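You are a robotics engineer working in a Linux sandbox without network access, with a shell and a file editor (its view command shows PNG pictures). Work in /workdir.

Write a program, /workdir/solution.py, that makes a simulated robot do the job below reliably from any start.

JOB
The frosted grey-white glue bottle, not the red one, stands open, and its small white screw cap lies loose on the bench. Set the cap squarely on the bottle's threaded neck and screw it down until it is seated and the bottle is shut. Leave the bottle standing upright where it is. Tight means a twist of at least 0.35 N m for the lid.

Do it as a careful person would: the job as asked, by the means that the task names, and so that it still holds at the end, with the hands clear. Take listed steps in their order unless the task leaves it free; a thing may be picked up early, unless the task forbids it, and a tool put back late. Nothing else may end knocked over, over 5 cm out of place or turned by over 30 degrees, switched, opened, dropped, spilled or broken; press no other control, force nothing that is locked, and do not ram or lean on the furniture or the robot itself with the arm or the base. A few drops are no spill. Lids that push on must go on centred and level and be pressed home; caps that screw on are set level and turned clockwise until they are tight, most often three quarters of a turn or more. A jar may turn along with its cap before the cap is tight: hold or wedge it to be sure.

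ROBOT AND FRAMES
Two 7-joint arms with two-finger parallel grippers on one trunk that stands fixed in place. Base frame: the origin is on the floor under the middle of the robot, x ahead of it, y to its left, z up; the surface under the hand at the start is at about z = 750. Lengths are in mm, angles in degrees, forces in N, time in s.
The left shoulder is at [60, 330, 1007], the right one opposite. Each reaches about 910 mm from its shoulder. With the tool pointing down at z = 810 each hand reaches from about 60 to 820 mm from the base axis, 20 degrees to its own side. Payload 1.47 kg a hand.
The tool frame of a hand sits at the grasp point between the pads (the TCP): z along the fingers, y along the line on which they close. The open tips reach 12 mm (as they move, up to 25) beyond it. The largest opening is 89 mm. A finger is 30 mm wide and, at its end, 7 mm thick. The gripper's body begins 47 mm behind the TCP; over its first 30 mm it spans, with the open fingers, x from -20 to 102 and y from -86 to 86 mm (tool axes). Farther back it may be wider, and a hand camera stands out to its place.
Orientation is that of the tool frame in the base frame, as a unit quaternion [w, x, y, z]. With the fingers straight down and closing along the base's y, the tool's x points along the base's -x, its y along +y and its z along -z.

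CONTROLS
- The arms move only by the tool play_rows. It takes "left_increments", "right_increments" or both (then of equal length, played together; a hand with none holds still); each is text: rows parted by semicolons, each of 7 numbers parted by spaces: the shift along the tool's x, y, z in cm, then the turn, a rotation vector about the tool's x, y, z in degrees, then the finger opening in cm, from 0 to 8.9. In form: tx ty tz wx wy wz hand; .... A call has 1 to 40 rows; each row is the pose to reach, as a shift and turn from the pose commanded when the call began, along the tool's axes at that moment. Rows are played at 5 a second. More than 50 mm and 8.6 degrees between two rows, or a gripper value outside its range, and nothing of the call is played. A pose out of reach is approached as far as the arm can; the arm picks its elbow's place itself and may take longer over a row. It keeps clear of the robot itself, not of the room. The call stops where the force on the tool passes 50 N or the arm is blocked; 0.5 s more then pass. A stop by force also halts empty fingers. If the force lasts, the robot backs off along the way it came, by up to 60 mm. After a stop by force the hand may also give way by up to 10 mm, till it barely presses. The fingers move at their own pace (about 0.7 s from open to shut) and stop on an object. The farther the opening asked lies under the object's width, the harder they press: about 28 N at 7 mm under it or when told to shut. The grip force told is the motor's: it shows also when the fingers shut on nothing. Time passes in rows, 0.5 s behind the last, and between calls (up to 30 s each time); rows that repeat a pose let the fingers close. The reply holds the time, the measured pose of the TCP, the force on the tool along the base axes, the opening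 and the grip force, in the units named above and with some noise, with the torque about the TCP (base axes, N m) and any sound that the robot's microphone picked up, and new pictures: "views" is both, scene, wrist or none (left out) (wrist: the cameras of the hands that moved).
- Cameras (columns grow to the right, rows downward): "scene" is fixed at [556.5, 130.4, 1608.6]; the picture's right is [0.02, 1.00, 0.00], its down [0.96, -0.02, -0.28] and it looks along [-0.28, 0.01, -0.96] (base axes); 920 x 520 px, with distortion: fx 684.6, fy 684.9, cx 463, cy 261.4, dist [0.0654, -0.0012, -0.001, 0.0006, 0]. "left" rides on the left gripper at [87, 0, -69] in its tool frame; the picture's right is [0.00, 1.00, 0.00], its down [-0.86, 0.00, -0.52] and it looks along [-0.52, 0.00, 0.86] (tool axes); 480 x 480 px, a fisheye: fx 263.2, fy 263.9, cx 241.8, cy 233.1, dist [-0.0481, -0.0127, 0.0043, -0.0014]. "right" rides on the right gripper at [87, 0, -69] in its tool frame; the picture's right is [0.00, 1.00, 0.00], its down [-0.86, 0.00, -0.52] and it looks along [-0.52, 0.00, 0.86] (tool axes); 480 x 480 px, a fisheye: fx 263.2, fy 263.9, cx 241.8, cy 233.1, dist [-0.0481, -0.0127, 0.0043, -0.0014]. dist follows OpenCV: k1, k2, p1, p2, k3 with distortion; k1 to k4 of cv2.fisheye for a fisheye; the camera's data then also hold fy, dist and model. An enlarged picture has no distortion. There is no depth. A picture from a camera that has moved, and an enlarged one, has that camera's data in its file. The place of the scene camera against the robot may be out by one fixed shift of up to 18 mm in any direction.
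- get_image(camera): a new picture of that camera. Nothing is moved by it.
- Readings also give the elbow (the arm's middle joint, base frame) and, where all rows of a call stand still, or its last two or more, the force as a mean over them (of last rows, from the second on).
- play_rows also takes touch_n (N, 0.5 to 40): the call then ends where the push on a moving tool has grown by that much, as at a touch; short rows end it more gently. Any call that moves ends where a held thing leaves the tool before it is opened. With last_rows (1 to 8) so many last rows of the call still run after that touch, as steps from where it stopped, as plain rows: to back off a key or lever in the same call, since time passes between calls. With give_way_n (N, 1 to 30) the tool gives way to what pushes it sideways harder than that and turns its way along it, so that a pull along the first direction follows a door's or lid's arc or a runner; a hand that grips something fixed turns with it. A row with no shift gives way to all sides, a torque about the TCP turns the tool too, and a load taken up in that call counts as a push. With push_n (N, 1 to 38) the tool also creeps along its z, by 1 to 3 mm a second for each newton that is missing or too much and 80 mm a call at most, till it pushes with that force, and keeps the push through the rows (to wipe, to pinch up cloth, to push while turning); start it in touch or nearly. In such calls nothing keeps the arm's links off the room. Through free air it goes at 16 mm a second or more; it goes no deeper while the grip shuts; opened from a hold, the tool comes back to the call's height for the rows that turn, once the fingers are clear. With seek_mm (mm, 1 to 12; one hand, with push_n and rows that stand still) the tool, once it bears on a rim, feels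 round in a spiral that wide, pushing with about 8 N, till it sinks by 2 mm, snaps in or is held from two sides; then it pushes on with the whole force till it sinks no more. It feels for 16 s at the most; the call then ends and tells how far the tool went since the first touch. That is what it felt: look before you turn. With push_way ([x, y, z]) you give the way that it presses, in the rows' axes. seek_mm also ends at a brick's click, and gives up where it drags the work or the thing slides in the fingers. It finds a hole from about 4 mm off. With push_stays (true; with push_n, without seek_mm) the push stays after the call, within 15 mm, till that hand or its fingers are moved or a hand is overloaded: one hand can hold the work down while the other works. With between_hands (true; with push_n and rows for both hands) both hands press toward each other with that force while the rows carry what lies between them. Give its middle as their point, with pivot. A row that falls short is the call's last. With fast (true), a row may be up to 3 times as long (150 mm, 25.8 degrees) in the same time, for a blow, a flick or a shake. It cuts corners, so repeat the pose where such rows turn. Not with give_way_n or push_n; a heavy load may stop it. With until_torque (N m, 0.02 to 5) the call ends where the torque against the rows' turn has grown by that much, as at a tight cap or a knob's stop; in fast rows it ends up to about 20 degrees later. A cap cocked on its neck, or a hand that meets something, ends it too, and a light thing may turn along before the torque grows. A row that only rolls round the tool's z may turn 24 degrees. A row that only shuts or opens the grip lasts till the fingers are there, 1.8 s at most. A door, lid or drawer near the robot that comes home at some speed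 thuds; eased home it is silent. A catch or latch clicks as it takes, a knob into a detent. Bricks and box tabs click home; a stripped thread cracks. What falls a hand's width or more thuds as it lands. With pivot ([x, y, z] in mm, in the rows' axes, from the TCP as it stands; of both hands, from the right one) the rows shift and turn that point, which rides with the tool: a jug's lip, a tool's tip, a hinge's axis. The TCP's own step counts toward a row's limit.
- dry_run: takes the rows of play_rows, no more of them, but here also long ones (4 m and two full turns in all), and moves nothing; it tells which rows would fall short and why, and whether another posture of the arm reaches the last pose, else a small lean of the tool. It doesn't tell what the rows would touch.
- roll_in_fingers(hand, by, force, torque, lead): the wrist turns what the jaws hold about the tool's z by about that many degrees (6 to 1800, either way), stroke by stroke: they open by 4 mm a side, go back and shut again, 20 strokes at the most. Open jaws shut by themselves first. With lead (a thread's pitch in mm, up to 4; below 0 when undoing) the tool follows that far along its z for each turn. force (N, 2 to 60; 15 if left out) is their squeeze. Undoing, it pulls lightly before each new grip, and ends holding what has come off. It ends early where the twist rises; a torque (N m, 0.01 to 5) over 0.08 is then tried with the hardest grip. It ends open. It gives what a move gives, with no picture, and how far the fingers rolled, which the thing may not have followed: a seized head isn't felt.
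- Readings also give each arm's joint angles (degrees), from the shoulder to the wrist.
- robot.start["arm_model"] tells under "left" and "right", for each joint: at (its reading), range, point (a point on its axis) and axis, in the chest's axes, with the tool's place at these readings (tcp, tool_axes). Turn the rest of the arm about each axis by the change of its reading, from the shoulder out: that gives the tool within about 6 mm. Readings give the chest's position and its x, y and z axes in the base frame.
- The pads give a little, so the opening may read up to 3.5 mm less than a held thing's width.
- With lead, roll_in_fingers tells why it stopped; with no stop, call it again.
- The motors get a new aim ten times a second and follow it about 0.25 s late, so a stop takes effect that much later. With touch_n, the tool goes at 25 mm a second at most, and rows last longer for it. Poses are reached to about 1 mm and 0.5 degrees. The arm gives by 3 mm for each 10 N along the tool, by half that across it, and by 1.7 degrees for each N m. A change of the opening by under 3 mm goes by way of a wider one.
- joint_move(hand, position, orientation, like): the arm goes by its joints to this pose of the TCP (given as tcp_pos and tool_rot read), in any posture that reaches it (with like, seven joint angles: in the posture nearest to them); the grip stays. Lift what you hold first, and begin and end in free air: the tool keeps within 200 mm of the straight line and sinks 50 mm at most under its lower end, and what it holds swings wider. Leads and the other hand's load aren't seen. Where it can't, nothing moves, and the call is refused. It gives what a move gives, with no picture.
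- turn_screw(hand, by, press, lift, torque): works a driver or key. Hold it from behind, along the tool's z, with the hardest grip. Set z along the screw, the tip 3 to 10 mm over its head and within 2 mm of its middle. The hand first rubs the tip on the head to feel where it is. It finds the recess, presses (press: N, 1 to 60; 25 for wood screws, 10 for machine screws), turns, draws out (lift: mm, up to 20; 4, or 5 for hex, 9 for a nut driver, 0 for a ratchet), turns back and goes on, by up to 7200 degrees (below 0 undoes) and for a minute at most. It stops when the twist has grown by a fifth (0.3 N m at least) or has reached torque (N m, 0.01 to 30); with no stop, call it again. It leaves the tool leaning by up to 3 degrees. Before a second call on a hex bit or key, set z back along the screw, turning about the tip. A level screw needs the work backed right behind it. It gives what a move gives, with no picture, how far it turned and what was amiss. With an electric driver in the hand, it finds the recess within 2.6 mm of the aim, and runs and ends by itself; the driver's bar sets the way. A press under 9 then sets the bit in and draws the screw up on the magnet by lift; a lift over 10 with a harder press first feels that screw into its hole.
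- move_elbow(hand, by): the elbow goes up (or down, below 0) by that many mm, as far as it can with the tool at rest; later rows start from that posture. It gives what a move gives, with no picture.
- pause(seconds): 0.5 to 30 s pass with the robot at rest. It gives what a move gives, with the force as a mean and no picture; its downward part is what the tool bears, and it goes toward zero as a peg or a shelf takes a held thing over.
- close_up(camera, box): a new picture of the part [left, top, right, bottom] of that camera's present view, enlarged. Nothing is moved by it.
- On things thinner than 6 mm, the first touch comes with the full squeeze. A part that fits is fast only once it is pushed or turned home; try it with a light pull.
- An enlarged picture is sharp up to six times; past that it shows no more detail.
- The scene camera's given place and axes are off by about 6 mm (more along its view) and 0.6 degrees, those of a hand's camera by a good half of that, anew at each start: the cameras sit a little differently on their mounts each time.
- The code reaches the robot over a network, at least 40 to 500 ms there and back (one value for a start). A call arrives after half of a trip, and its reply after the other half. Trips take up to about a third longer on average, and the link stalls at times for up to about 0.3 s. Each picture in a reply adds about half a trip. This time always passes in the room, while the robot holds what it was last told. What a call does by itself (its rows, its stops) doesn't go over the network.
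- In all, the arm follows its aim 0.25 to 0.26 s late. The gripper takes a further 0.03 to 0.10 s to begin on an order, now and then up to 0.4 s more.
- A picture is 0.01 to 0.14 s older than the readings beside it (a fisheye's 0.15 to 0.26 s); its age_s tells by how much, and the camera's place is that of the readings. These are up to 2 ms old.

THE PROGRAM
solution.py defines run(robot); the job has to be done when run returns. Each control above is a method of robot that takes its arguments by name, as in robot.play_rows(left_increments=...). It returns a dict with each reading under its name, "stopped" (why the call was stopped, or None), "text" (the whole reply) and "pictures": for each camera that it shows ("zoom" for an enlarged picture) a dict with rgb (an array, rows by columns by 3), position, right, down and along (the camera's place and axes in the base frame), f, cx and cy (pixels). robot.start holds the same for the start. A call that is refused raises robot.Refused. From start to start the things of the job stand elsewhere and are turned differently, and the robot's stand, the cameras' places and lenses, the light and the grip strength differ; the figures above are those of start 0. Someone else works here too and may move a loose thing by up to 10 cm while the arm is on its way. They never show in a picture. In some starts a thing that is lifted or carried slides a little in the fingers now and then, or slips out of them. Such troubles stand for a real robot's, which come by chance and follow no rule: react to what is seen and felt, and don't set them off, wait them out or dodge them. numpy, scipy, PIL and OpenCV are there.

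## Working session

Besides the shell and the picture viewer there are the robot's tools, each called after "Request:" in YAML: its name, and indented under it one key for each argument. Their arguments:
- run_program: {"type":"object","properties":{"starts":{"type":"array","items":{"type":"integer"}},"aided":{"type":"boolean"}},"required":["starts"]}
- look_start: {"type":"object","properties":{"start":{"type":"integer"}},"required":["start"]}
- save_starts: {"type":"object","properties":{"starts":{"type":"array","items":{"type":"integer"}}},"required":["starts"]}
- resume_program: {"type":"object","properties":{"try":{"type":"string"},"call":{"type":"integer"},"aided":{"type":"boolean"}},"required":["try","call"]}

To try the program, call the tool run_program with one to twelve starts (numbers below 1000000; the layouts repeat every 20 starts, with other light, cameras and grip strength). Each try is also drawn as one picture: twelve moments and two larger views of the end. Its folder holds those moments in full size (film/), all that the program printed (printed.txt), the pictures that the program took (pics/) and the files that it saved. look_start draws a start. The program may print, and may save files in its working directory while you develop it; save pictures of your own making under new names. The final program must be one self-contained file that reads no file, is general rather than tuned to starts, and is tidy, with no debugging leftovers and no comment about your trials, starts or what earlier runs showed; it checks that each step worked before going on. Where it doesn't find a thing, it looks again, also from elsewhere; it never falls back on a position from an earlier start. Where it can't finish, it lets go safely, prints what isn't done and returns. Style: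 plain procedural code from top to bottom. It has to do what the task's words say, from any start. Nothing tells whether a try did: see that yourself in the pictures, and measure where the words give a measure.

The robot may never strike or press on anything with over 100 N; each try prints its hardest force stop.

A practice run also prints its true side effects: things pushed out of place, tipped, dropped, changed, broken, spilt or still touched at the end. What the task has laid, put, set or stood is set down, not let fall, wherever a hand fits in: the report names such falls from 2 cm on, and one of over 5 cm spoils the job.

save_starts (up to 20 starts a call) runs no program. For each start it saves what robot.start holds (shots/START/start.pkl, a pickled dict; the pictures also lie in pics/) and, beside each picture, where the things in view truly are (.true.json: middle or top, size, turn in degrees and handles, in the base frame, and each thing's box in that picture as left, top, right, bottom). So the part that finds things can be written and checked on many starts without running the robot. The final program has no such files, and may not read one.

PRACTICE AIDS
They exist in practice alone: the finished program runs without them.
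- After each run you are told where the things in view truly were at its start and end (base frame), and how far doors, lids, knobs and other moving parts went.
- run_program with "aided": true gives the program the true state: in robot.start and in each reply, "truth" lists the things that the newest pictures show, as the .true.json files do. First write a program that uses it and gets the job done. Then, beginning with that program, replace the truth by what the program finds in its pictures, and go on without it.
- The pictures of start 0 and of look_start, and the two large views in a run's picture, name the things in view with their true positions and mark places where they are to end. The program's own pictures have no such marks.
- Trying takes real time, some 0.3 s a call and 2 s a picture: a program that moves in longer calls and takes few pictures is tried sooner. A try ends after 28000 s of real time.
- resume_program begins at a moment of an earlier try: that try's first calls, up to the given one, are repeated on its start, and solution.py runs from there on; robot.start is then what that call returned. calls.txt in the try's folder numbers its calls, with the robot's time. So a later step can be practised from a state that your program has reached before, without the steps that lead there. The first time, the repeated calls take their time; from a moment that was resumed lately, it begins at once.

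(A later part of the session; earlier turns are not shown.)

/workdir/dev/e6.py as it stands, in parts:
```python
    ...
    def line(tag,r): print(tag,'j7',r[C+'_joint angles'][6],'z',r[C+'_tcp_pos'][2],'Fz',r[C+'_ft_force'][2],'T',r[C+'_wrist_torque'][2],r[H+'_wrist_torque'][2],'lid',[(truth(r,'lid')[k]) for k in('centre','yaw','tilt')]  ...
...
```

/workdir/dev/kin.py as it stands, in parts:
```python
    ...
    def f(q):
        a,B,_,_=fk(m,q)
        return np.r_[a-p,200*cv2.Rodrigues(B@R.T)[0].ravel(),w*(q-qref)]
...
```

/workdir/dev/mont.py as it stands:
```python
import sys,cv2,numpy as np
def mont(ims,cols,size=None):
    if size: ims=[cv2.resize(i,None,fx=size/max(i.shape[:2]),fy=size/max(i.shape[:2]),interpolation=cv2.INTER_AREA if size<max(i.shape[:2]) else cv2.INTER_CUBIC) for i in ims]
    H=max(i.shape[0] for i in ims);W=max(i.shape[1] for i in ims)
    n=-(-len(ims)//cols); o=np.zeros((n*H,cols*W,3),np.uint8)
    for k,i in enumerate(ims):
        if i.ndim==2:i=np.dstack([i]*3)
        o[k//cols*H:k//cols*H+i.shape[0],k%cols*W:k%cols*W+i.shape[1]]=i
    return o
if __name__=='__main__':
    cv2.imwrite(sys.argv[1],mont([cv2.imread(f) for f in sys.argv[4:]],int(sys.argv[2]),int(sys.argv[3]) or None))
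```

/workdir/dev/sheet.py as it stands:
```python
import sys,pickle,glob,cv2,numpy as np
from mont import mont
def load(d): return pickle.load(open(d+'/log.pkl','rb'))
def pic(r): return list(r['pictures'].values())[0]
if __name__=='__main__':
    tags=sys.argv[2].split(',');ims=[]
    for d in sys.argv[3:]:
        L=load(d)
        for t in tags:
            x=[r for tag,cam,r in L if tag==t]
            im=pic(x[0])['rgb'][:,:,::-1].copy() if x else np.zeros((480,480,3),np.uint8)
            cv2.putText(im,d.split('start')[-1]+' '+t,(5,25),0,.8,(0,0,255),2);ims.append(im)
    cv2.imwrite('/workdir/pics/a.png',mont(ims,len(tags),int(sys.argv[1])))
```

View /workdir/pics/b.png

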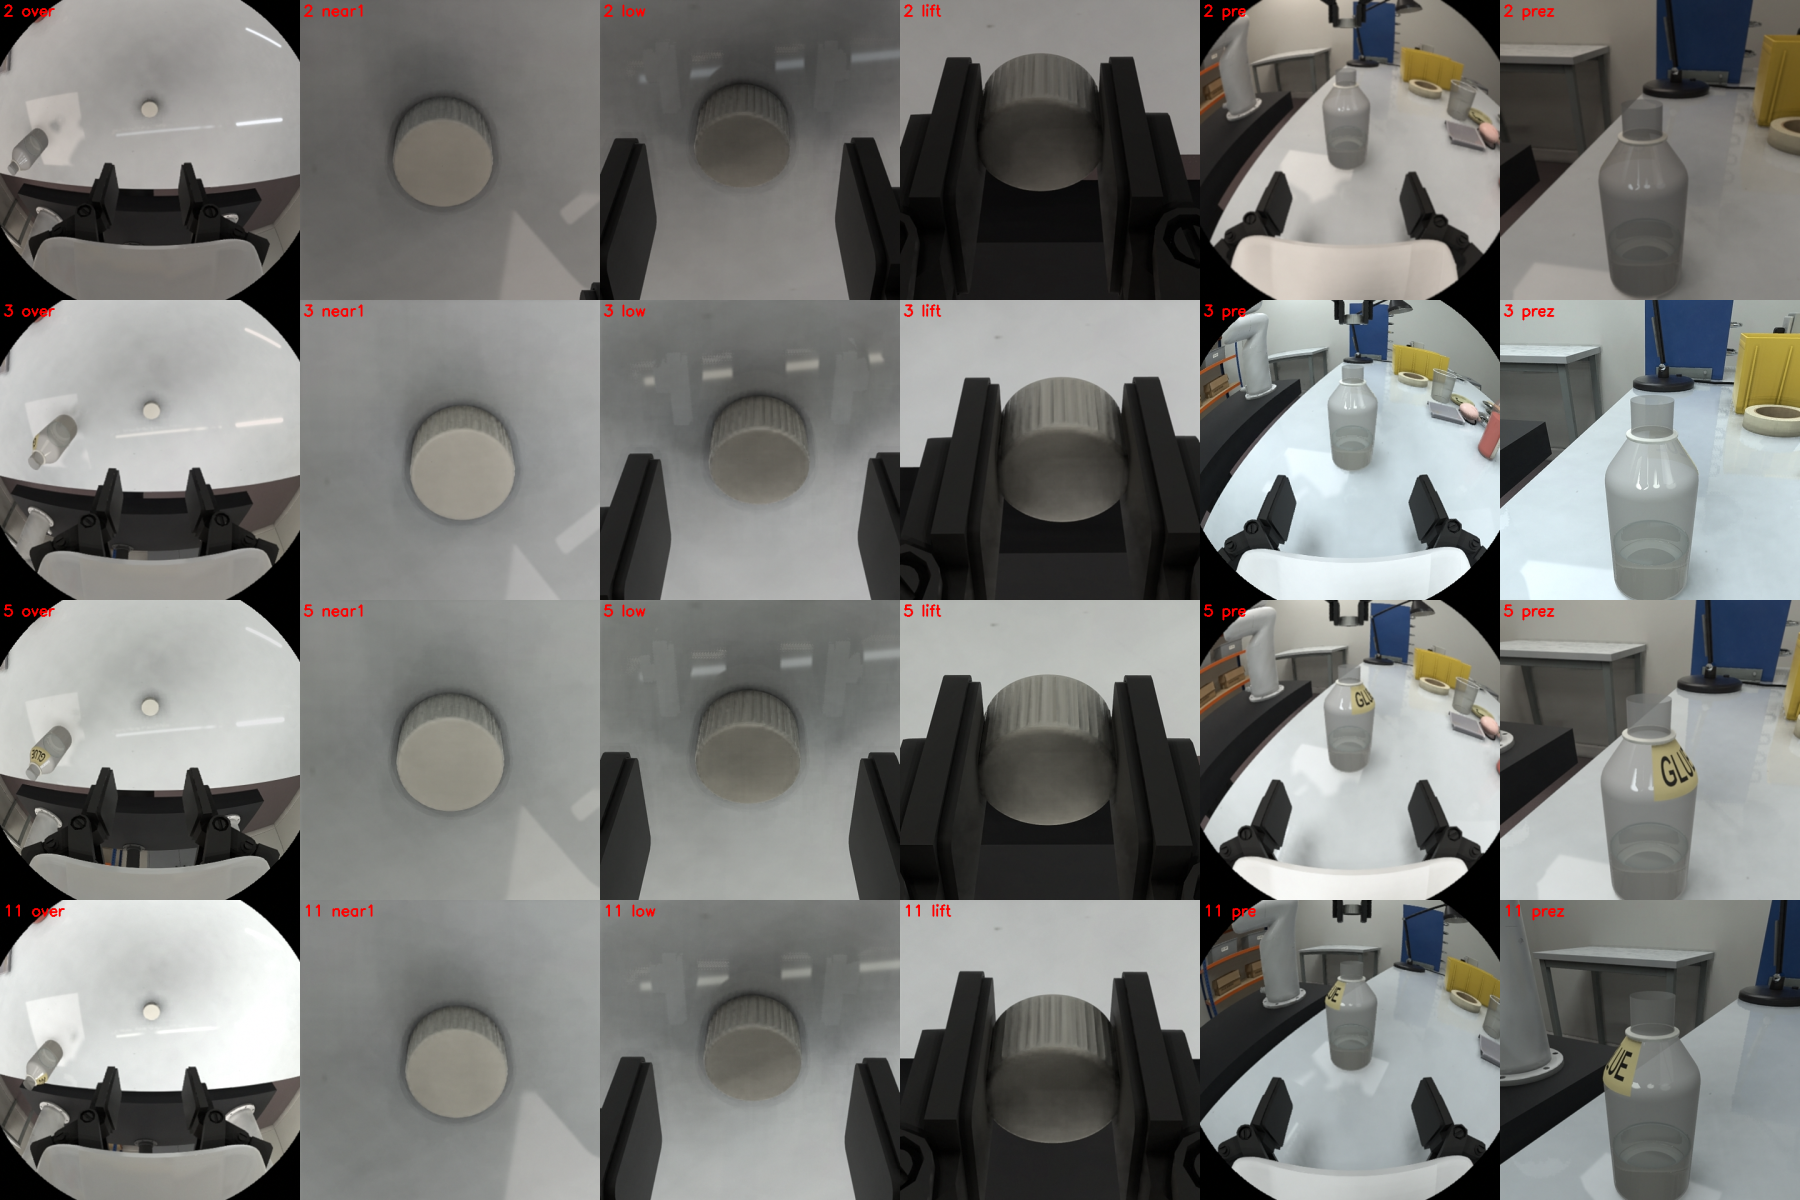

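View /workdir/pics/a.png

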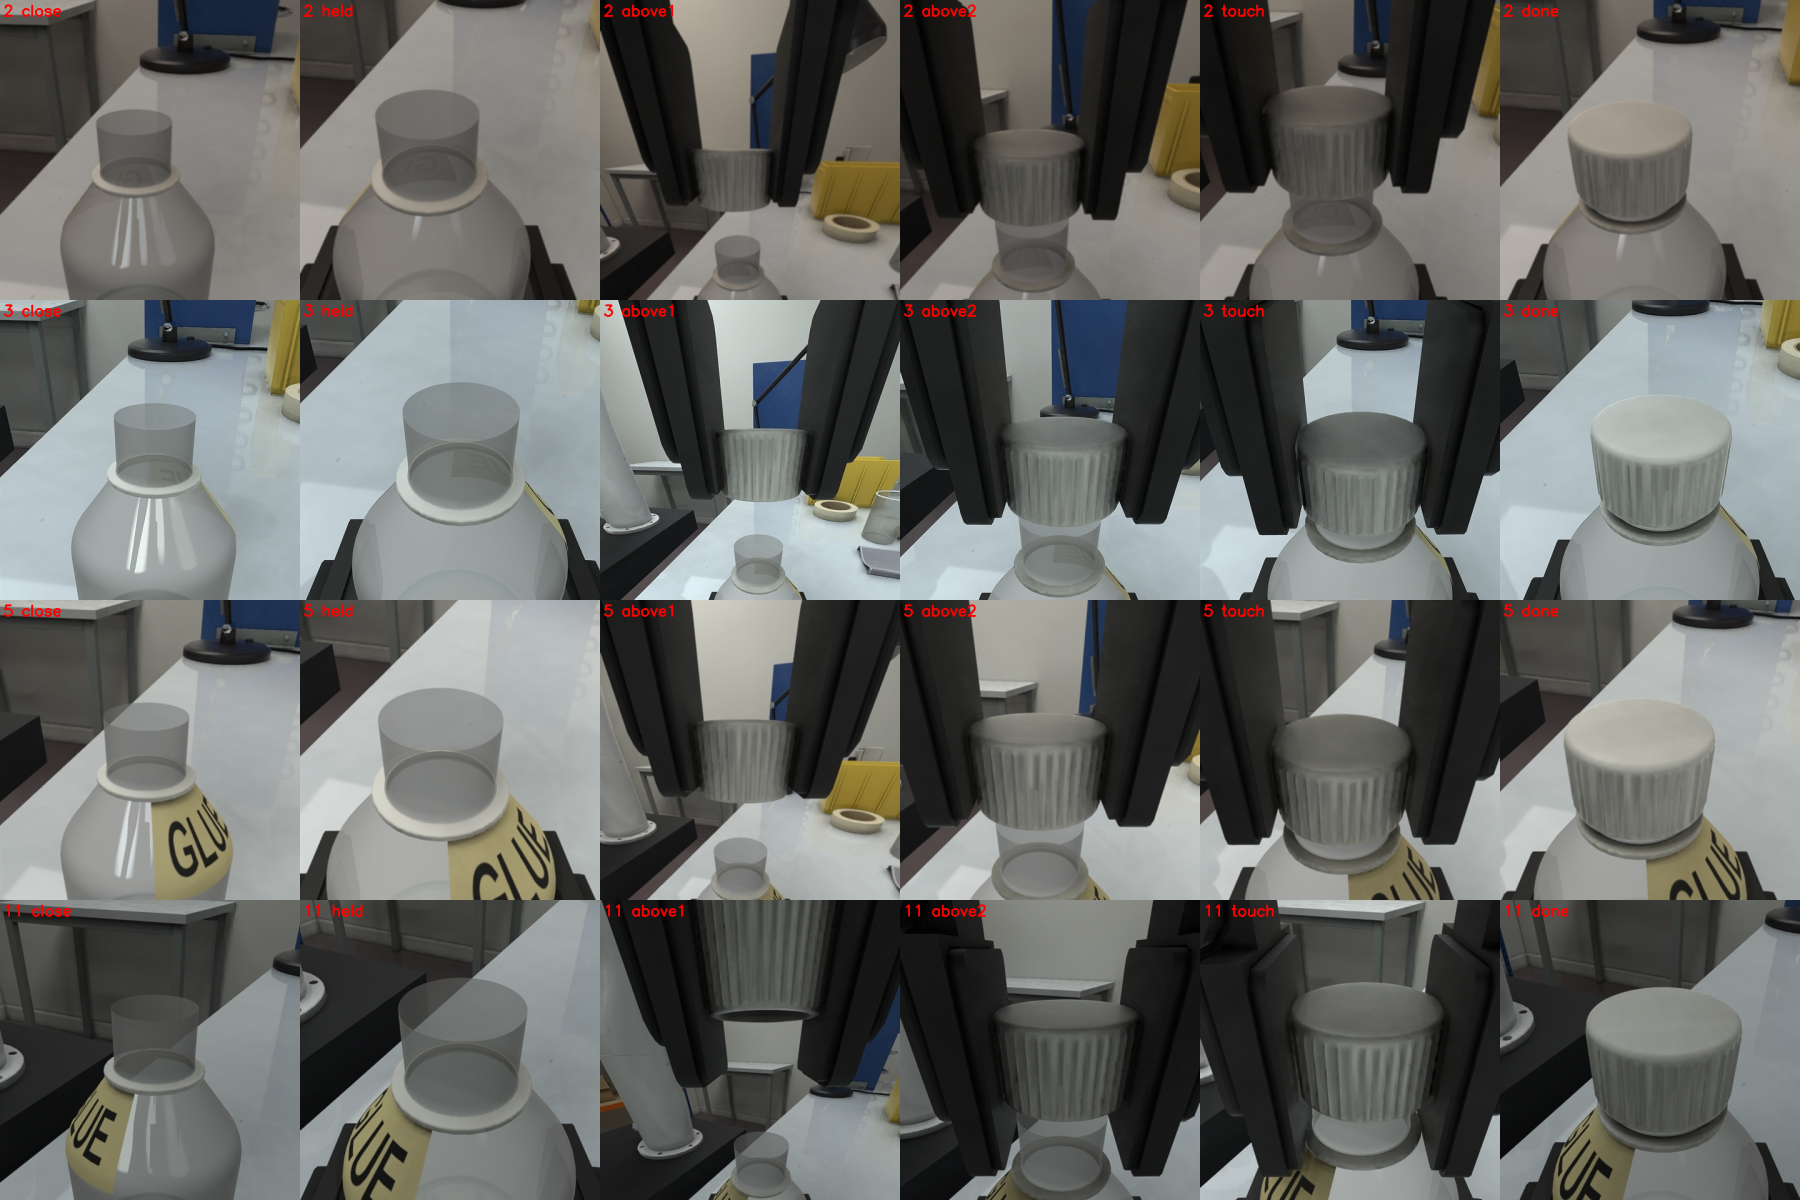

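```bash
cd /workdir/dev; python3 - <<'E'
from sheet import *
ims=[]
for d in ['009_start8','009_start4','008_start1','009_start7']:
    L=load('../runs/'+d)
    for tag,cam,r in L:
        if tag in('park',) and cam!='scene' or tag=='lost' and cam!='scene' or tag=='high': ims.append(pic(r)['rgb'][:,:,::-1])
cv2.imwrite('../pics/a.png',mont(ims,4,480))
E
python3 - <<'E'
import pickle,numpy as np
for s in range(20):
    r=pickle.load(open(f'/workdir/shots/{s}/start.pkl','rb'))
    print(s,r['left_tcp_pos'],r['right_tcp_pos'],r['left_tool_rot'],np.round(r['pictures']['scene']['position']))
print(r['arm_model']['left']['range'],r['arm_model']['right']['range'])
E
```

```text
0 [356.9, 294.6, 1112.6] [385.6, -69.1, 1107.9] [0.0, 0.0, 1.0, 0.0] [ 556.  130. 1609.]
1 [393.6, 494.3, 1030.6] [462.3, 18.8, 1070.2] [0.001, 0.0, 1.0, 0.0] [ 864.  600. 1194.]
2 [456.3, 277.8, 1035.3] [377.4, -105.3, 1075.3] [0.0, 0.0, 1.0, 0.0] [ 496.  174. 1620.]
3 [417.3, 199.6, 1044.2] [509.9, -274.4, 1008.7] [0.0, 0.0, 1.0, 0.0] [ 348.   14. 1680.]
4 [438.6, 390.4, 1096.0] [388.0, -53.9, 1097.4] [0.0, 0.0, 1.0, 0.0] [ 375.  197. 1733.]
5 [418.0, 198.3, 1080.8] [367.4, -135.3, 1102.0] [0.0, 0.0, 1.0, 0.0] [ 445.   64. 1614.]
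6 [386.7, 60.8, 1073.3] [432.0, -314.0, 1026.5] [0.0, 0.0, 1.0, 0.0] [ 494. -173. 1596.]
7 [427.2, 283.0, 1036.4] [390.8, -24.6, 1062.3] [0.0, 0.0, 1.0, 0.0] [ 448.  135. 1638.]
8 [412.8, 338.7, 1050.7] [492.2, -84.2, 1084.7] [0.0, 0.0, 1.0, 0.0] [ 467.  184. 1660.]
9 [388.5, 49.1, 1054.4] [366.3, -341.2, 1097.0] [0.0, 0.0, 1.0, 0.0] [ 348. -134. 1640.]
10 [379.6, 264.5, 1114.0] [440.2, -142.8, 1004.3] [0.0, -0.001, 1.0, 0.0] [ 439.  149. 1643.]
11 [422.0, 327.1, 1072.2] [388.7, -47.0, 1094.1] [0.0, 0.0, 1.0, 0.0] [ 409.  133. 1670.]
12 [422.6, 188.5, 1057.1] [424.5, -184.3, 1005.7] [0.0, 0.0, 1.0, 0.0] [ 417.  -40. 1631.]
13 [380.2, 263.6, 1107.9] [435.1, -158.0, 1029.5] [0.0, -0.001, 1.0, 0.0] [ 533.  149. 1620.]
14 [438.7, 304.1, 1007.6] [456.7, -75.7, 1014.2] [0.0, 0.0, 1.0, 0.0] [1333.  -29. 1157.]
15 [390.8, 248.1, 1113.6] [366.1, -139.1, 1083.8] [0.0, 0.0, 1.0, 0.0] [ 521.  108. 1618.]
16 [403.1, 227.6, 1080.1] [449.9, -108.1, 1024.0] [0.0, 0.0, 1.0, 0.0] [ 504.  184. 1622.]
17 [402.6, 440.7, 1094.3] [461.3, -37.3, 1010.5] [0.0, 0.0, 1.0, 0.0] [ 405.  298. 1693.]
18 [486.9, 405.7, 1005.9] [390.3, -33.4, 1057.1] [0.0, 0.0, 1.0, 0.0] [ 508.  263. 1660.]
19 [414.7, 205.3, 1048.2] [444.2, -130.2, 1014.3] [0.0, 0.0, 1.0, 0.0] [ 200.  105. 1666.]
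[[-175.0, 175.0], [-116.0, 118.0], [-175.0, 175.0], [-3.0, 181.0], [-175.0, 175.0], [-95.0, 178.0], [-175.0, 175.0]] [[-175.0, 175.0], [-116.0, 118.0], [-175.0, 175.0], [-3.0, 181.0], [-175.0, 175.0], [-95.0, 178.0], [-175.0, 175.0]]
```

View /workdir/pics/a.png

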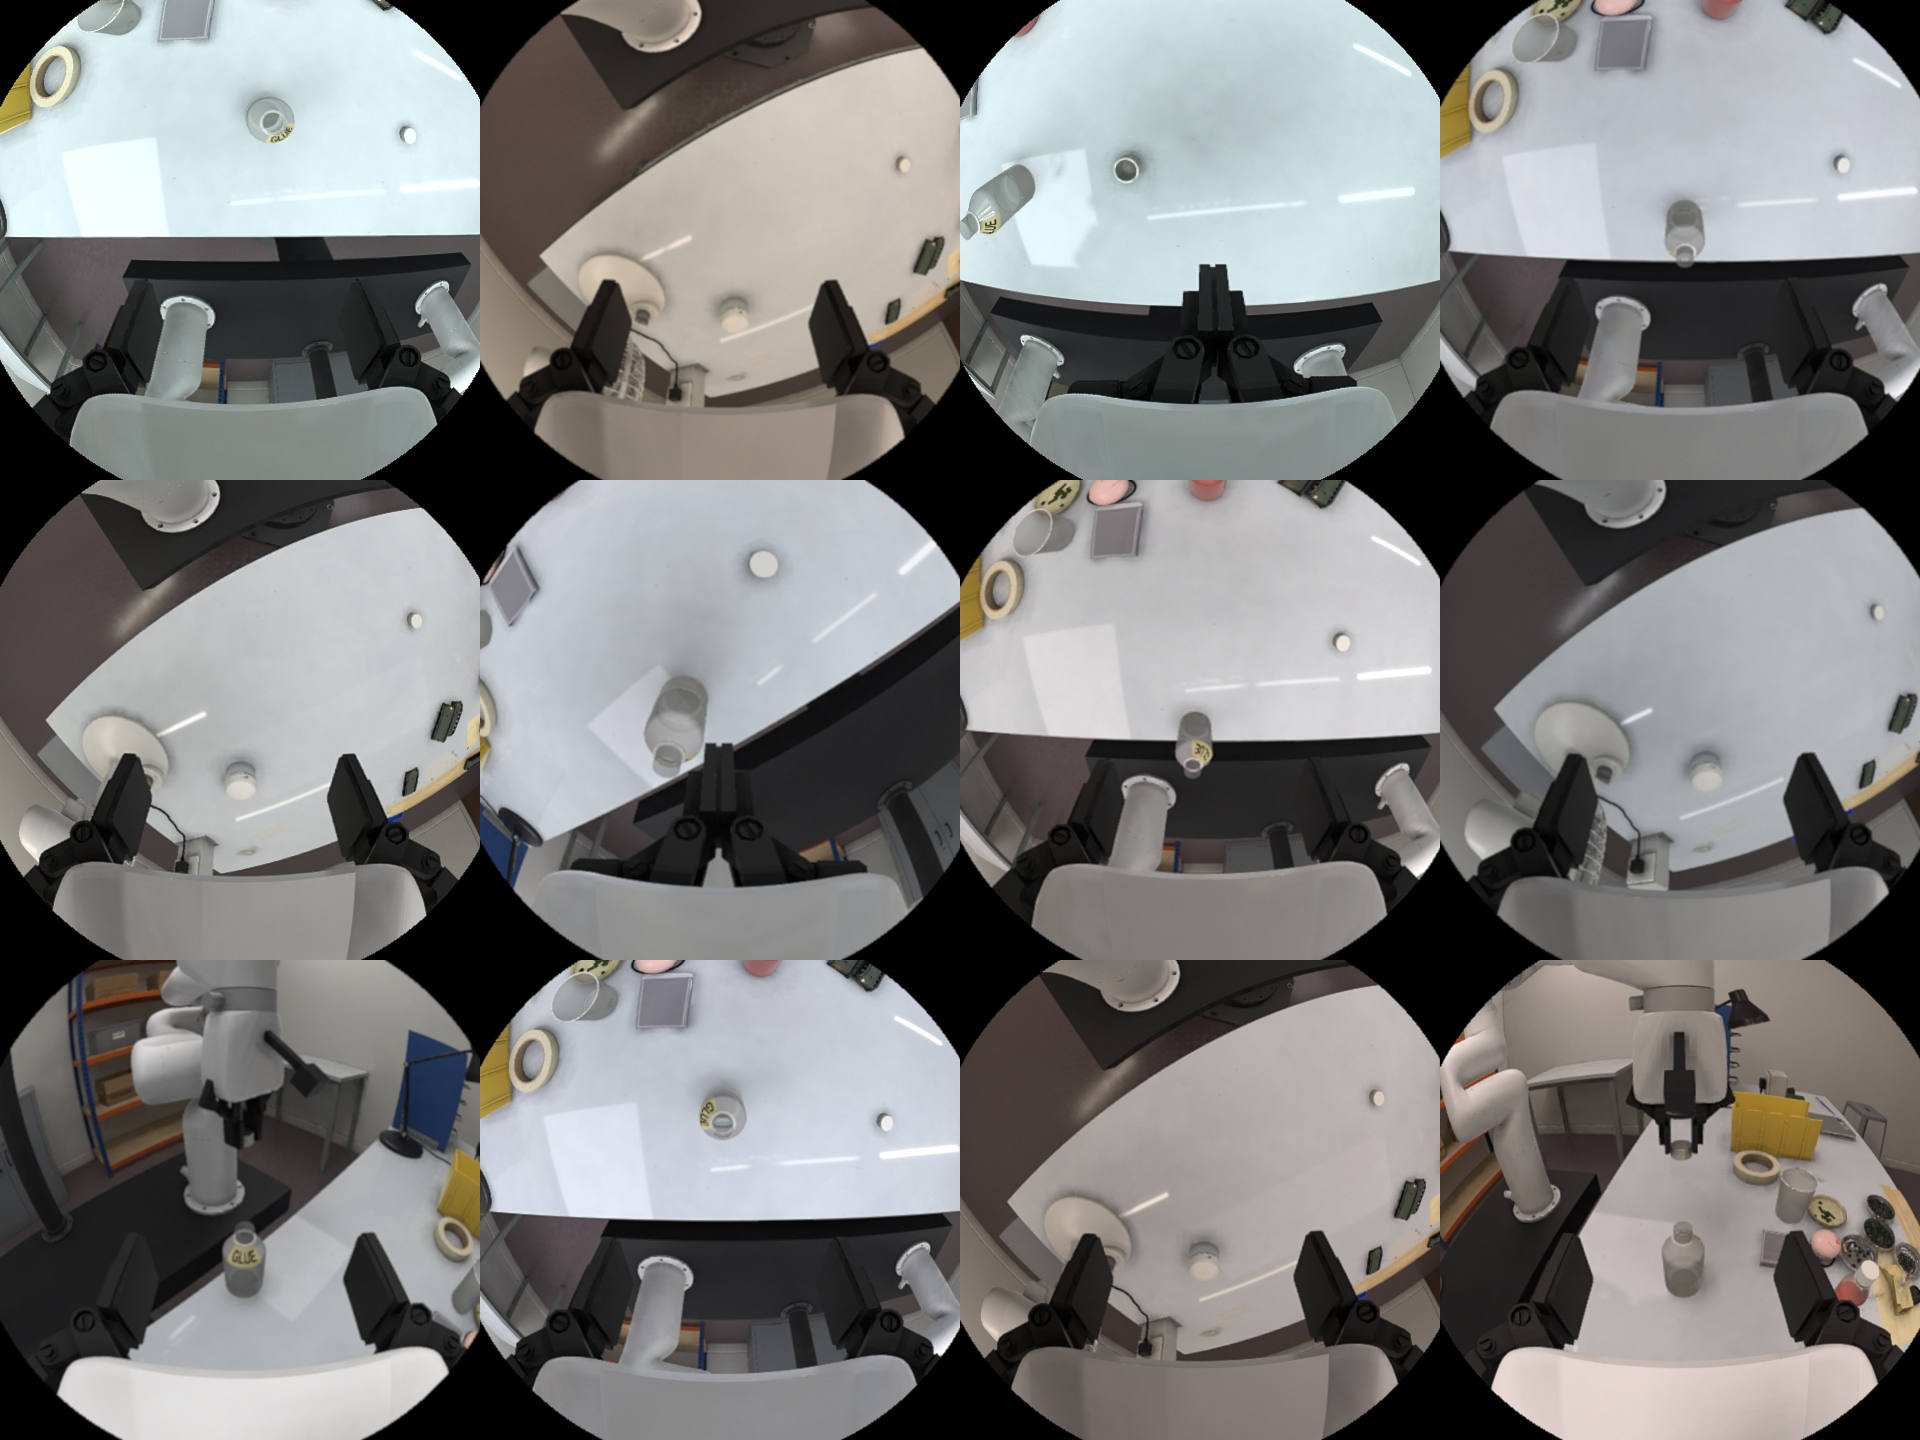

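```bash
cd /workdir/dev; cat > vis0.py <<'E'
import numpy as np, cv2
UP=np.array([0,0,1.])
def project(cam, points):
    d = (points - np.asarray(cam["position"])) @ np.array([cam["right"], cam["down"], cam["along"]]).T
    x, y, z = d[..., 0], d[..., 1], d[..., 2]
    if cam.get("model") == "fisheye":
        off = np.hypot(x, y) + 1e-9
        angle = np.arctan2(off, z)
        scale = angle * np.polyval([*cam["dist"][::-1], 1], angle ** 2) / off
        x, y = x * scale, y * scale
    else:
        x, y = x / np.maximum(z, 1), y / np.maximum(z, 1)
        if "dist" in cam:
            k1, k2, p1, p2, k3 = cam["dist"]
            rr = np.minimum(x * x + y * y, 2)
            scale = np.polyval([k3, k2, k1, 1], rr)
            x, y = (x * scale + 2 * p1 * x * y + p2 * (rr + 2 * x * x), y * scale + 2 * p2 * x * y + p1 * (rr + 2 * y * y))
    return np.stack([cam["cx"] + cam["f"] * x, cam["cy"] + cam.get("fy", cam["f"]) * y], -1)
def truth(r,name):
    c=[t for t in r['truth'] if t['name']==name]
    if name=='lid': c=[t for t in c if not (t['centre'][2]==878 and t['centre'][0]>600)]
    return c[0] if c else None
E
python3 - <<'E'
from vis0 import *
from sheet import *
ims=[]
for d,tag in [('009_start3','close'),('009_start3','held'),('009_start3','done'),('009_start3','prez'),('009_start3','near1'),('009_start3','above2')]:
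    L=load('../runs/'+d)
    r=[r for t,c,r in L if t==tag][0];cam=pic(r)
    print({k:v for k,v in cam.items() if k!='rgb'})
    im=cv2.resize(cam['rgb'][:,:,::-1],None,fx=1.35,fy=1.35,interpolation=cv2.INTER_CUBIC)
    ims.append(im)
cv2.imwrite('../pics/a.png',mont(ims,3))
E
```

```text
{'position': array([459.4, -57.7, 906.8]), 'right': array([9.858e-01, 1.679e-01, 7.000e-04]), 'down': array([ 0.1065, -0.6215, -0.7761]), 'along': array([-0.1298,  0.7652, -0.6306]), 'f': 613.6, 'cx': 239.3, 'cy': 427.1, 'age_s': 0.236}
{'position': array([452.7, -13.3, 908.3]), 'right': array([9.857e-01, 1.684e-01, 3.000e-04]), 'down': array([ 0.1073, -0.6268, -0.7717]), 'along': array([-0.1298,  0.7608, -0.6359]), 'f': 586.6, 'cx': 247.7, 'cy': 273.5, 'age_s': 0.228}
{'position': array([452.5, -13.5, 908.2]), 'right': array([9.868e-01, 1.618e-01, 6.000e-04]), 'down': array([ 0.1034, -0.6274, -0.7719]), 'along': array([-0.1245,  0.7617, -0.6358]), 'f': 542.8, 'cx': 247.5, 'cy': 311.8, 'age_s': 0.254}
{'position': array([ 468.7, -115.9,  906.6]), 'right': array([9.857e-01, 1.683e-01, 8.000e-04]), 'down': array([ 0.1068, -0.6216, -0.776 ]), 'along': array([-0.1301,  0.765 , -0.6307]), 'f': 475.9, 'cx': 237.8, 'cy': 409.9, 'age_s': 0.236}
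{'position': array([ 477.2, -205.1,  928.4]), 'right': array([-0.9964, -0.0838,  0.0021]), 'down': array([-0.0708,  0.8535,  0.5163]), 'along': array([-0.0451,  0.5143, -0.8564]), 'f': 1091.3, 'cx': 243.5, 'cy': 333.5, 'age_s': 0.245}
{'position': array([452.7, -13.2, 908.3]), 'right': array([9.857e-01, 1.686e-01, 2.000e-04]), 'down': array([ 0.1073, -0.6268, -0.7717]), 'along': array([-0.13  ,  0.7607, -0.6359]), 'f': 413.5, 'cx': 248.6, 'cy': 413.8, 'age_s': 0.224}
```

View /workdir/pics/a.png

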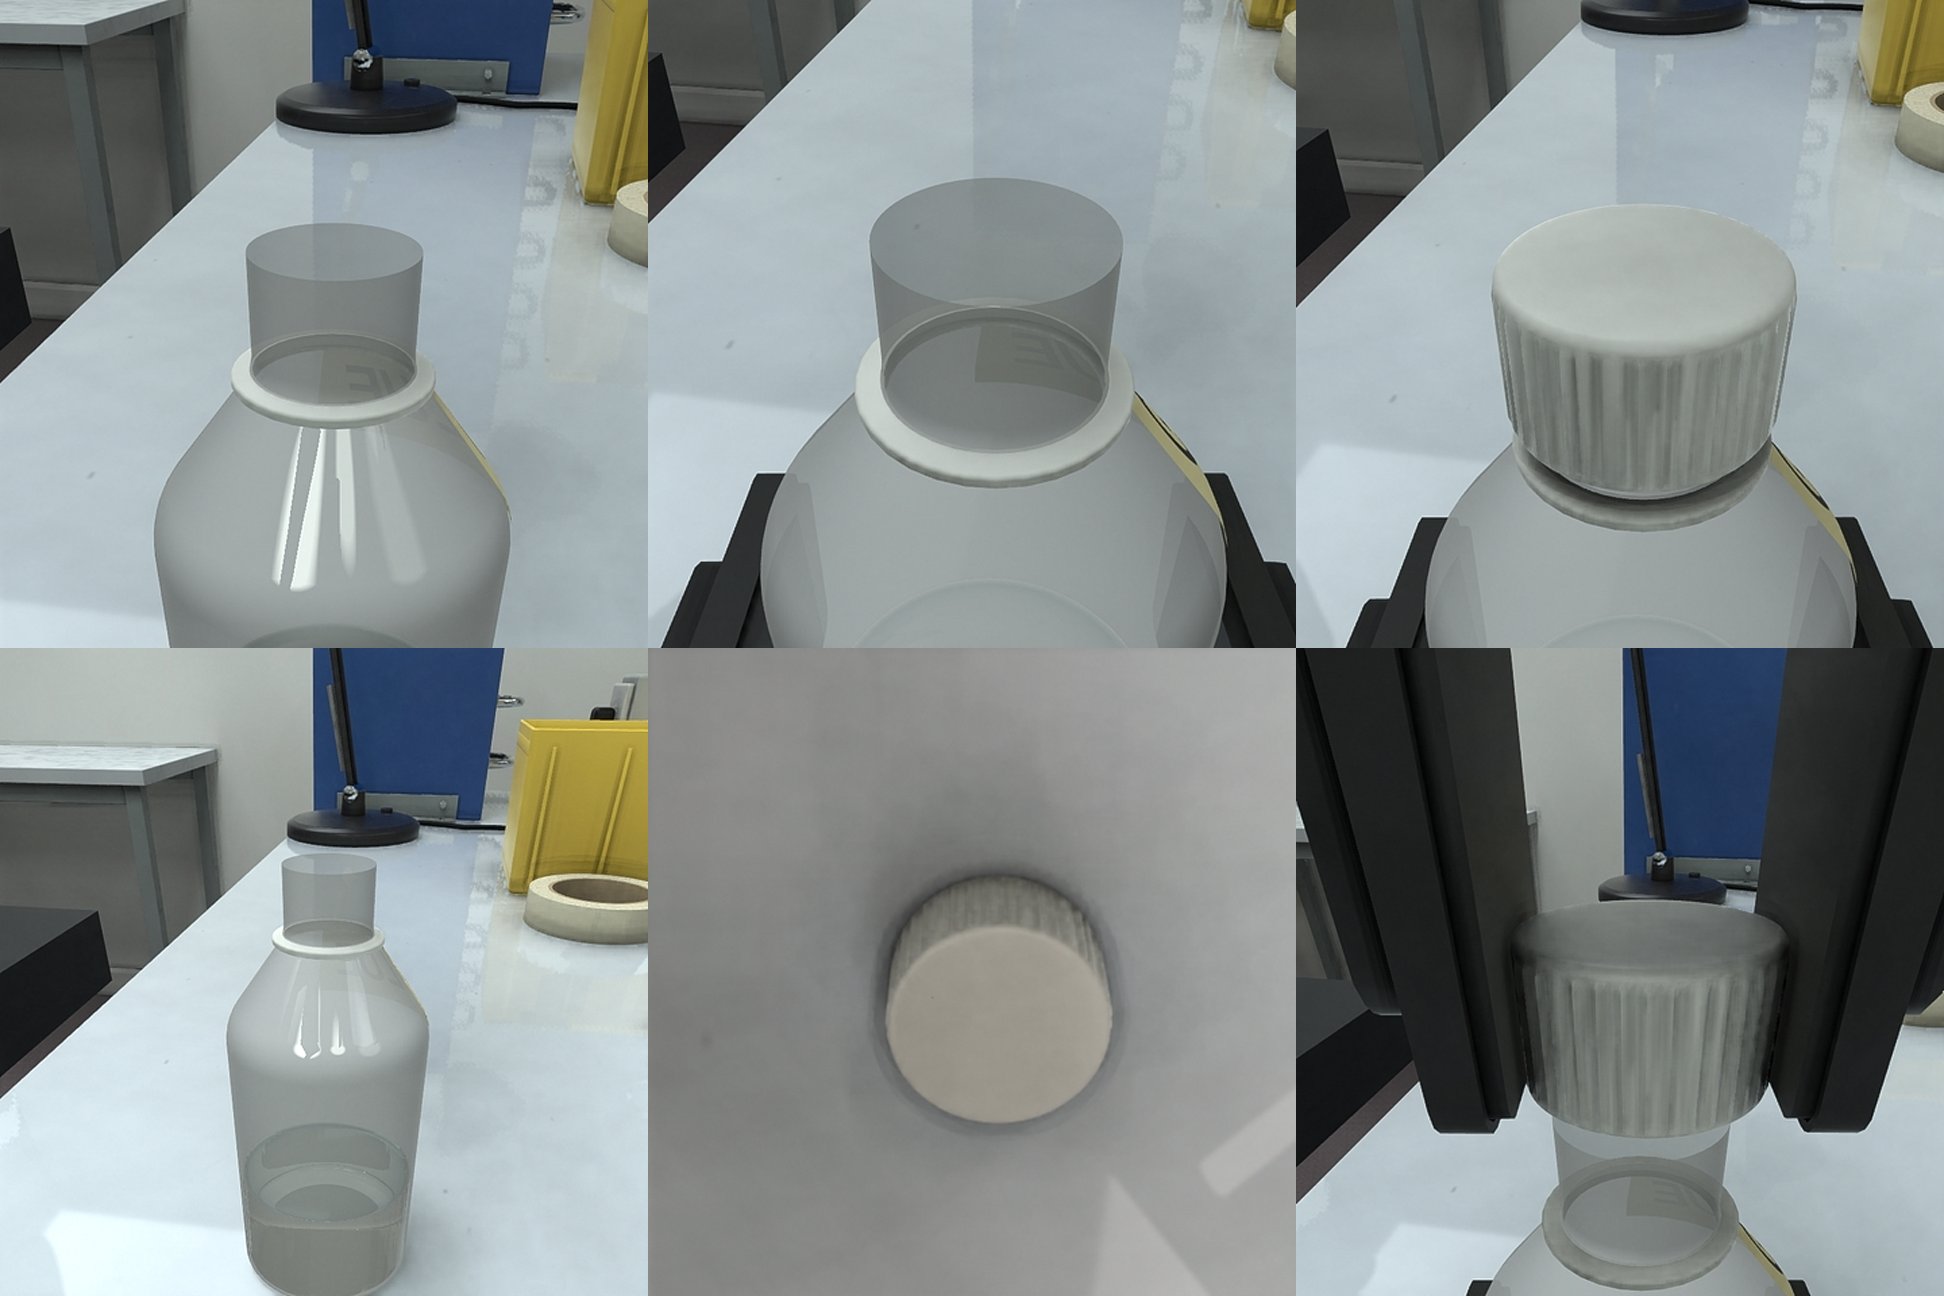

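```bash
cd /workdir/dev; cat > vis1.py <<'E'
from vis0 import *
from scipy.optimize import minimize
def unit(v): return np.asarray(v,float)/(np.linalg.norm(v,axis=-1,keepdims=True)+1e-9)
def outline(cam, shape, centre, axis=UP, spacing=3.0):
    """Visible edges of a turned shape: points, their outward normals in the picture, expected sign."""
    eye = np.asarray(cam["position"]) - centre
    height = eye @ axis
    near = unit(eye - height * axis + 1e-6)
    frame = np.array([near, np.cross(axis, near), axis])
    away = eye @ near
    points, normals, signs = [], [], []
    for sign, profile in shape:
        profile = np.array([(0, profile[0][1]), *profile, (0, profile[-1][1])], float)
        faces = unit(np.diff(profile, axis=0)[:, ::-1] * [1, -1])
        for (r, z), (r2, z2), below, above in zip(profile[1:-1], profile[2:], faces[:-1], faces[1:]):
            a = np.linspace(-np.pi, np.pi, int(2 * np.pi * r / spacing), endpoint=False)
            radial = np.c_[np.cos(a), np.sin(a), 0 * a]
            seen = [f[0] * (away * np.cos(a) - r) + f[1] * (height - z) > 0 for f in (below, above)]
            rim = seen[0] != seen[1]
            keep = rim | (seen[0] & (below @ above < 0.5))
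            points += [(r * radial + z * UP)[keep]]
            normals += [np.c_[-np.sin(a), np.cos(a), 0 * a][keep] * np.where(seen[1], 1, -1)[keep, None]]
            signs += [(sign * rim)[keep]]
            cos = (r - above[1] * (height - z) / (above[0] + 1e-9)) / (away + 1e-9)
            if r2 > 0 and abs(cos) < 1:
                s = np.linspace(0, 1, 2 * int(np.hypot(r2 - r, z2 - z) / spacing) + 1)[1::2, None]
                for way in (1, -1):
                    out = np.array([cos, way * np.sqrt(1 - cos * cos), 0])
                    start, run = r * out + z * UP, (r2 - r) * out + (z2 - z) * UP
                    points += [start + s * run]
                    normals += [way * unit(run) + 0 * s]
                    signs += [sign + 0 * s[:, 0]]
    points, tangents = centre + np.vstack(points) @ frame, np.vstack(normals) @ frame
    along = project(cam, points + 0.1 * tangents) - project(cam, points)
    return points, unit(along[:, ::-1] * [-1, 1] * 1e3), np.concatenate(signs)
def slopes(cam, blur):
    grey = cv2.GaussianBlur(np.log(cam["rgb"].mean(2, dtype=np.float32) + 12), (0, 0), blur)
    return np.dstack([cv2.Sobel(grey, -1, 1, 0), cv2.Sobel(grey, -1, 0, 1)]) * (2.5 * np.hypot(blur, .8) / 8)
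def sample(image, uv):
    return cv2.remap(image, uv.astype(np.float32), None, cv2.INTER_LINEAR)
def match(cam, slope, edges, shifts, soft=.05):
    points, normals, signs = edges
    g = sample(slope, project(cam, points + shifts[:, None]))
    across = g[..., 0] * normals[:, 0] + g[..., 1] * normals[:, 1]
    along = g[..., 0] * normals[:, 1] - g[..., 1] * normals[:, 0]
    agree = np.where(signs == 0, abs(across), -signs * across) - abs(along)*(signs==0)
    return (agree / np.sqrt(across ** 2 + along ** 2 + soft ** 2)).mean(1)
def fit(cam, shape, centre, span, axis=UP, step=1.5, fine=.1, soft=.05, spacing=2.):
    span=np.array(span,float)
    while True:
        shifts = np.stack(np.meshgrid(*[np.arange(-(s // step), s // step + 1) * step for s in span]), -1).reshape(-1, 3)
        scale = cam["f"] / np.linalg.norm(centre - cam["position"])
        slope = slopes(cam, max(1.0, 0.45 * step * scale))
        scores = match(cam, slope, outline(cam, shape, centre, axis, spacing), shifts, soft)
        centre = centre + shifts[scores.argmax()]
        if step <= fine: return centre, scores.max()
        step /= 2; span = np.where(span > 0, 4.01 * step, 0)
def draw(cam, shape, centre, axis=UP, k=1, im=None):
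    if im is None: im=cv2.resize(cam['rgb'][:,:,::-1],None,fx=k,fy=k,interpolation=cv2.INTER_CUBIC)
    P,N,S=outline(cam,shape,np.array(centre,float),axis,2.)
    for uv,n,s in zip((project(cam,P)+.5)*k-.5,N,S):
        cv2.line(im,tuple((uv*16).astype(int)),tuple(((uv+4*n)*16).astype(int)),{1:(0,255,0),-1:(0,0,255),0:(255,0,0)}[int(s)],1,cv2.LINE_AA,4)
    return im
BODY=(-1,[(27.5,0),(27.5,78),(25,86),(13,105)])
COLLAR=(1,[(13.5,105),(13.5,106.5)])
NECK=(-1,[(10.8,106.5),(10.8,123)])
CAP=[(0,[(14,-8),(14,8)])]
E
python3 - <<'E'
from vis1 import *
from sheet import *
ims=[]
L=load('../runs/009_start3')
for tag,shape,name,span in [('close',[BODY,COLLAR,NECK],'glue bottle',(8,8,8)),('held',[COLLAR,NECK],'glue bottle',(8,8,8)),('done',CAP,'lid',(8,8,8)),('prez',[BODY,COLLAR,NECK],'glue bottle',(8,8,8)),('near1',CAP,'lid',(8,8,8)),('above2',CAP,'lid',(8,8,8))]:
    r=[r for t,c,r in L if t==tag][0];cam=pic(r)
    c=np.array(truth(r,name)['centre'])
    if name!='lid': c[2]=750
    p,s=fit(cam,shape,c,span)
    print(tag,np.round(p-c,2),s)
    ims.append(draw(cam,shape,p,k=1.35))
cv2.imwrite('../pics/a.png',mont(ims,3))
E
```

```text
close [ 2.06 -2.44  2.25] 0.34596090255342604
held [ 1.88 -2.06  1.03] 0.5305376164972054
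done [ 1.88 -1.12 -0.84] 0.6473709236120085
prez [ 1.88 -2.16  2.34] 0.6049534630542274
near1 [-3.09  1.69  0.28] 0.8061327067316724
above2 [ 1.59  0.19 -0.19] 0.5945325786430393
```

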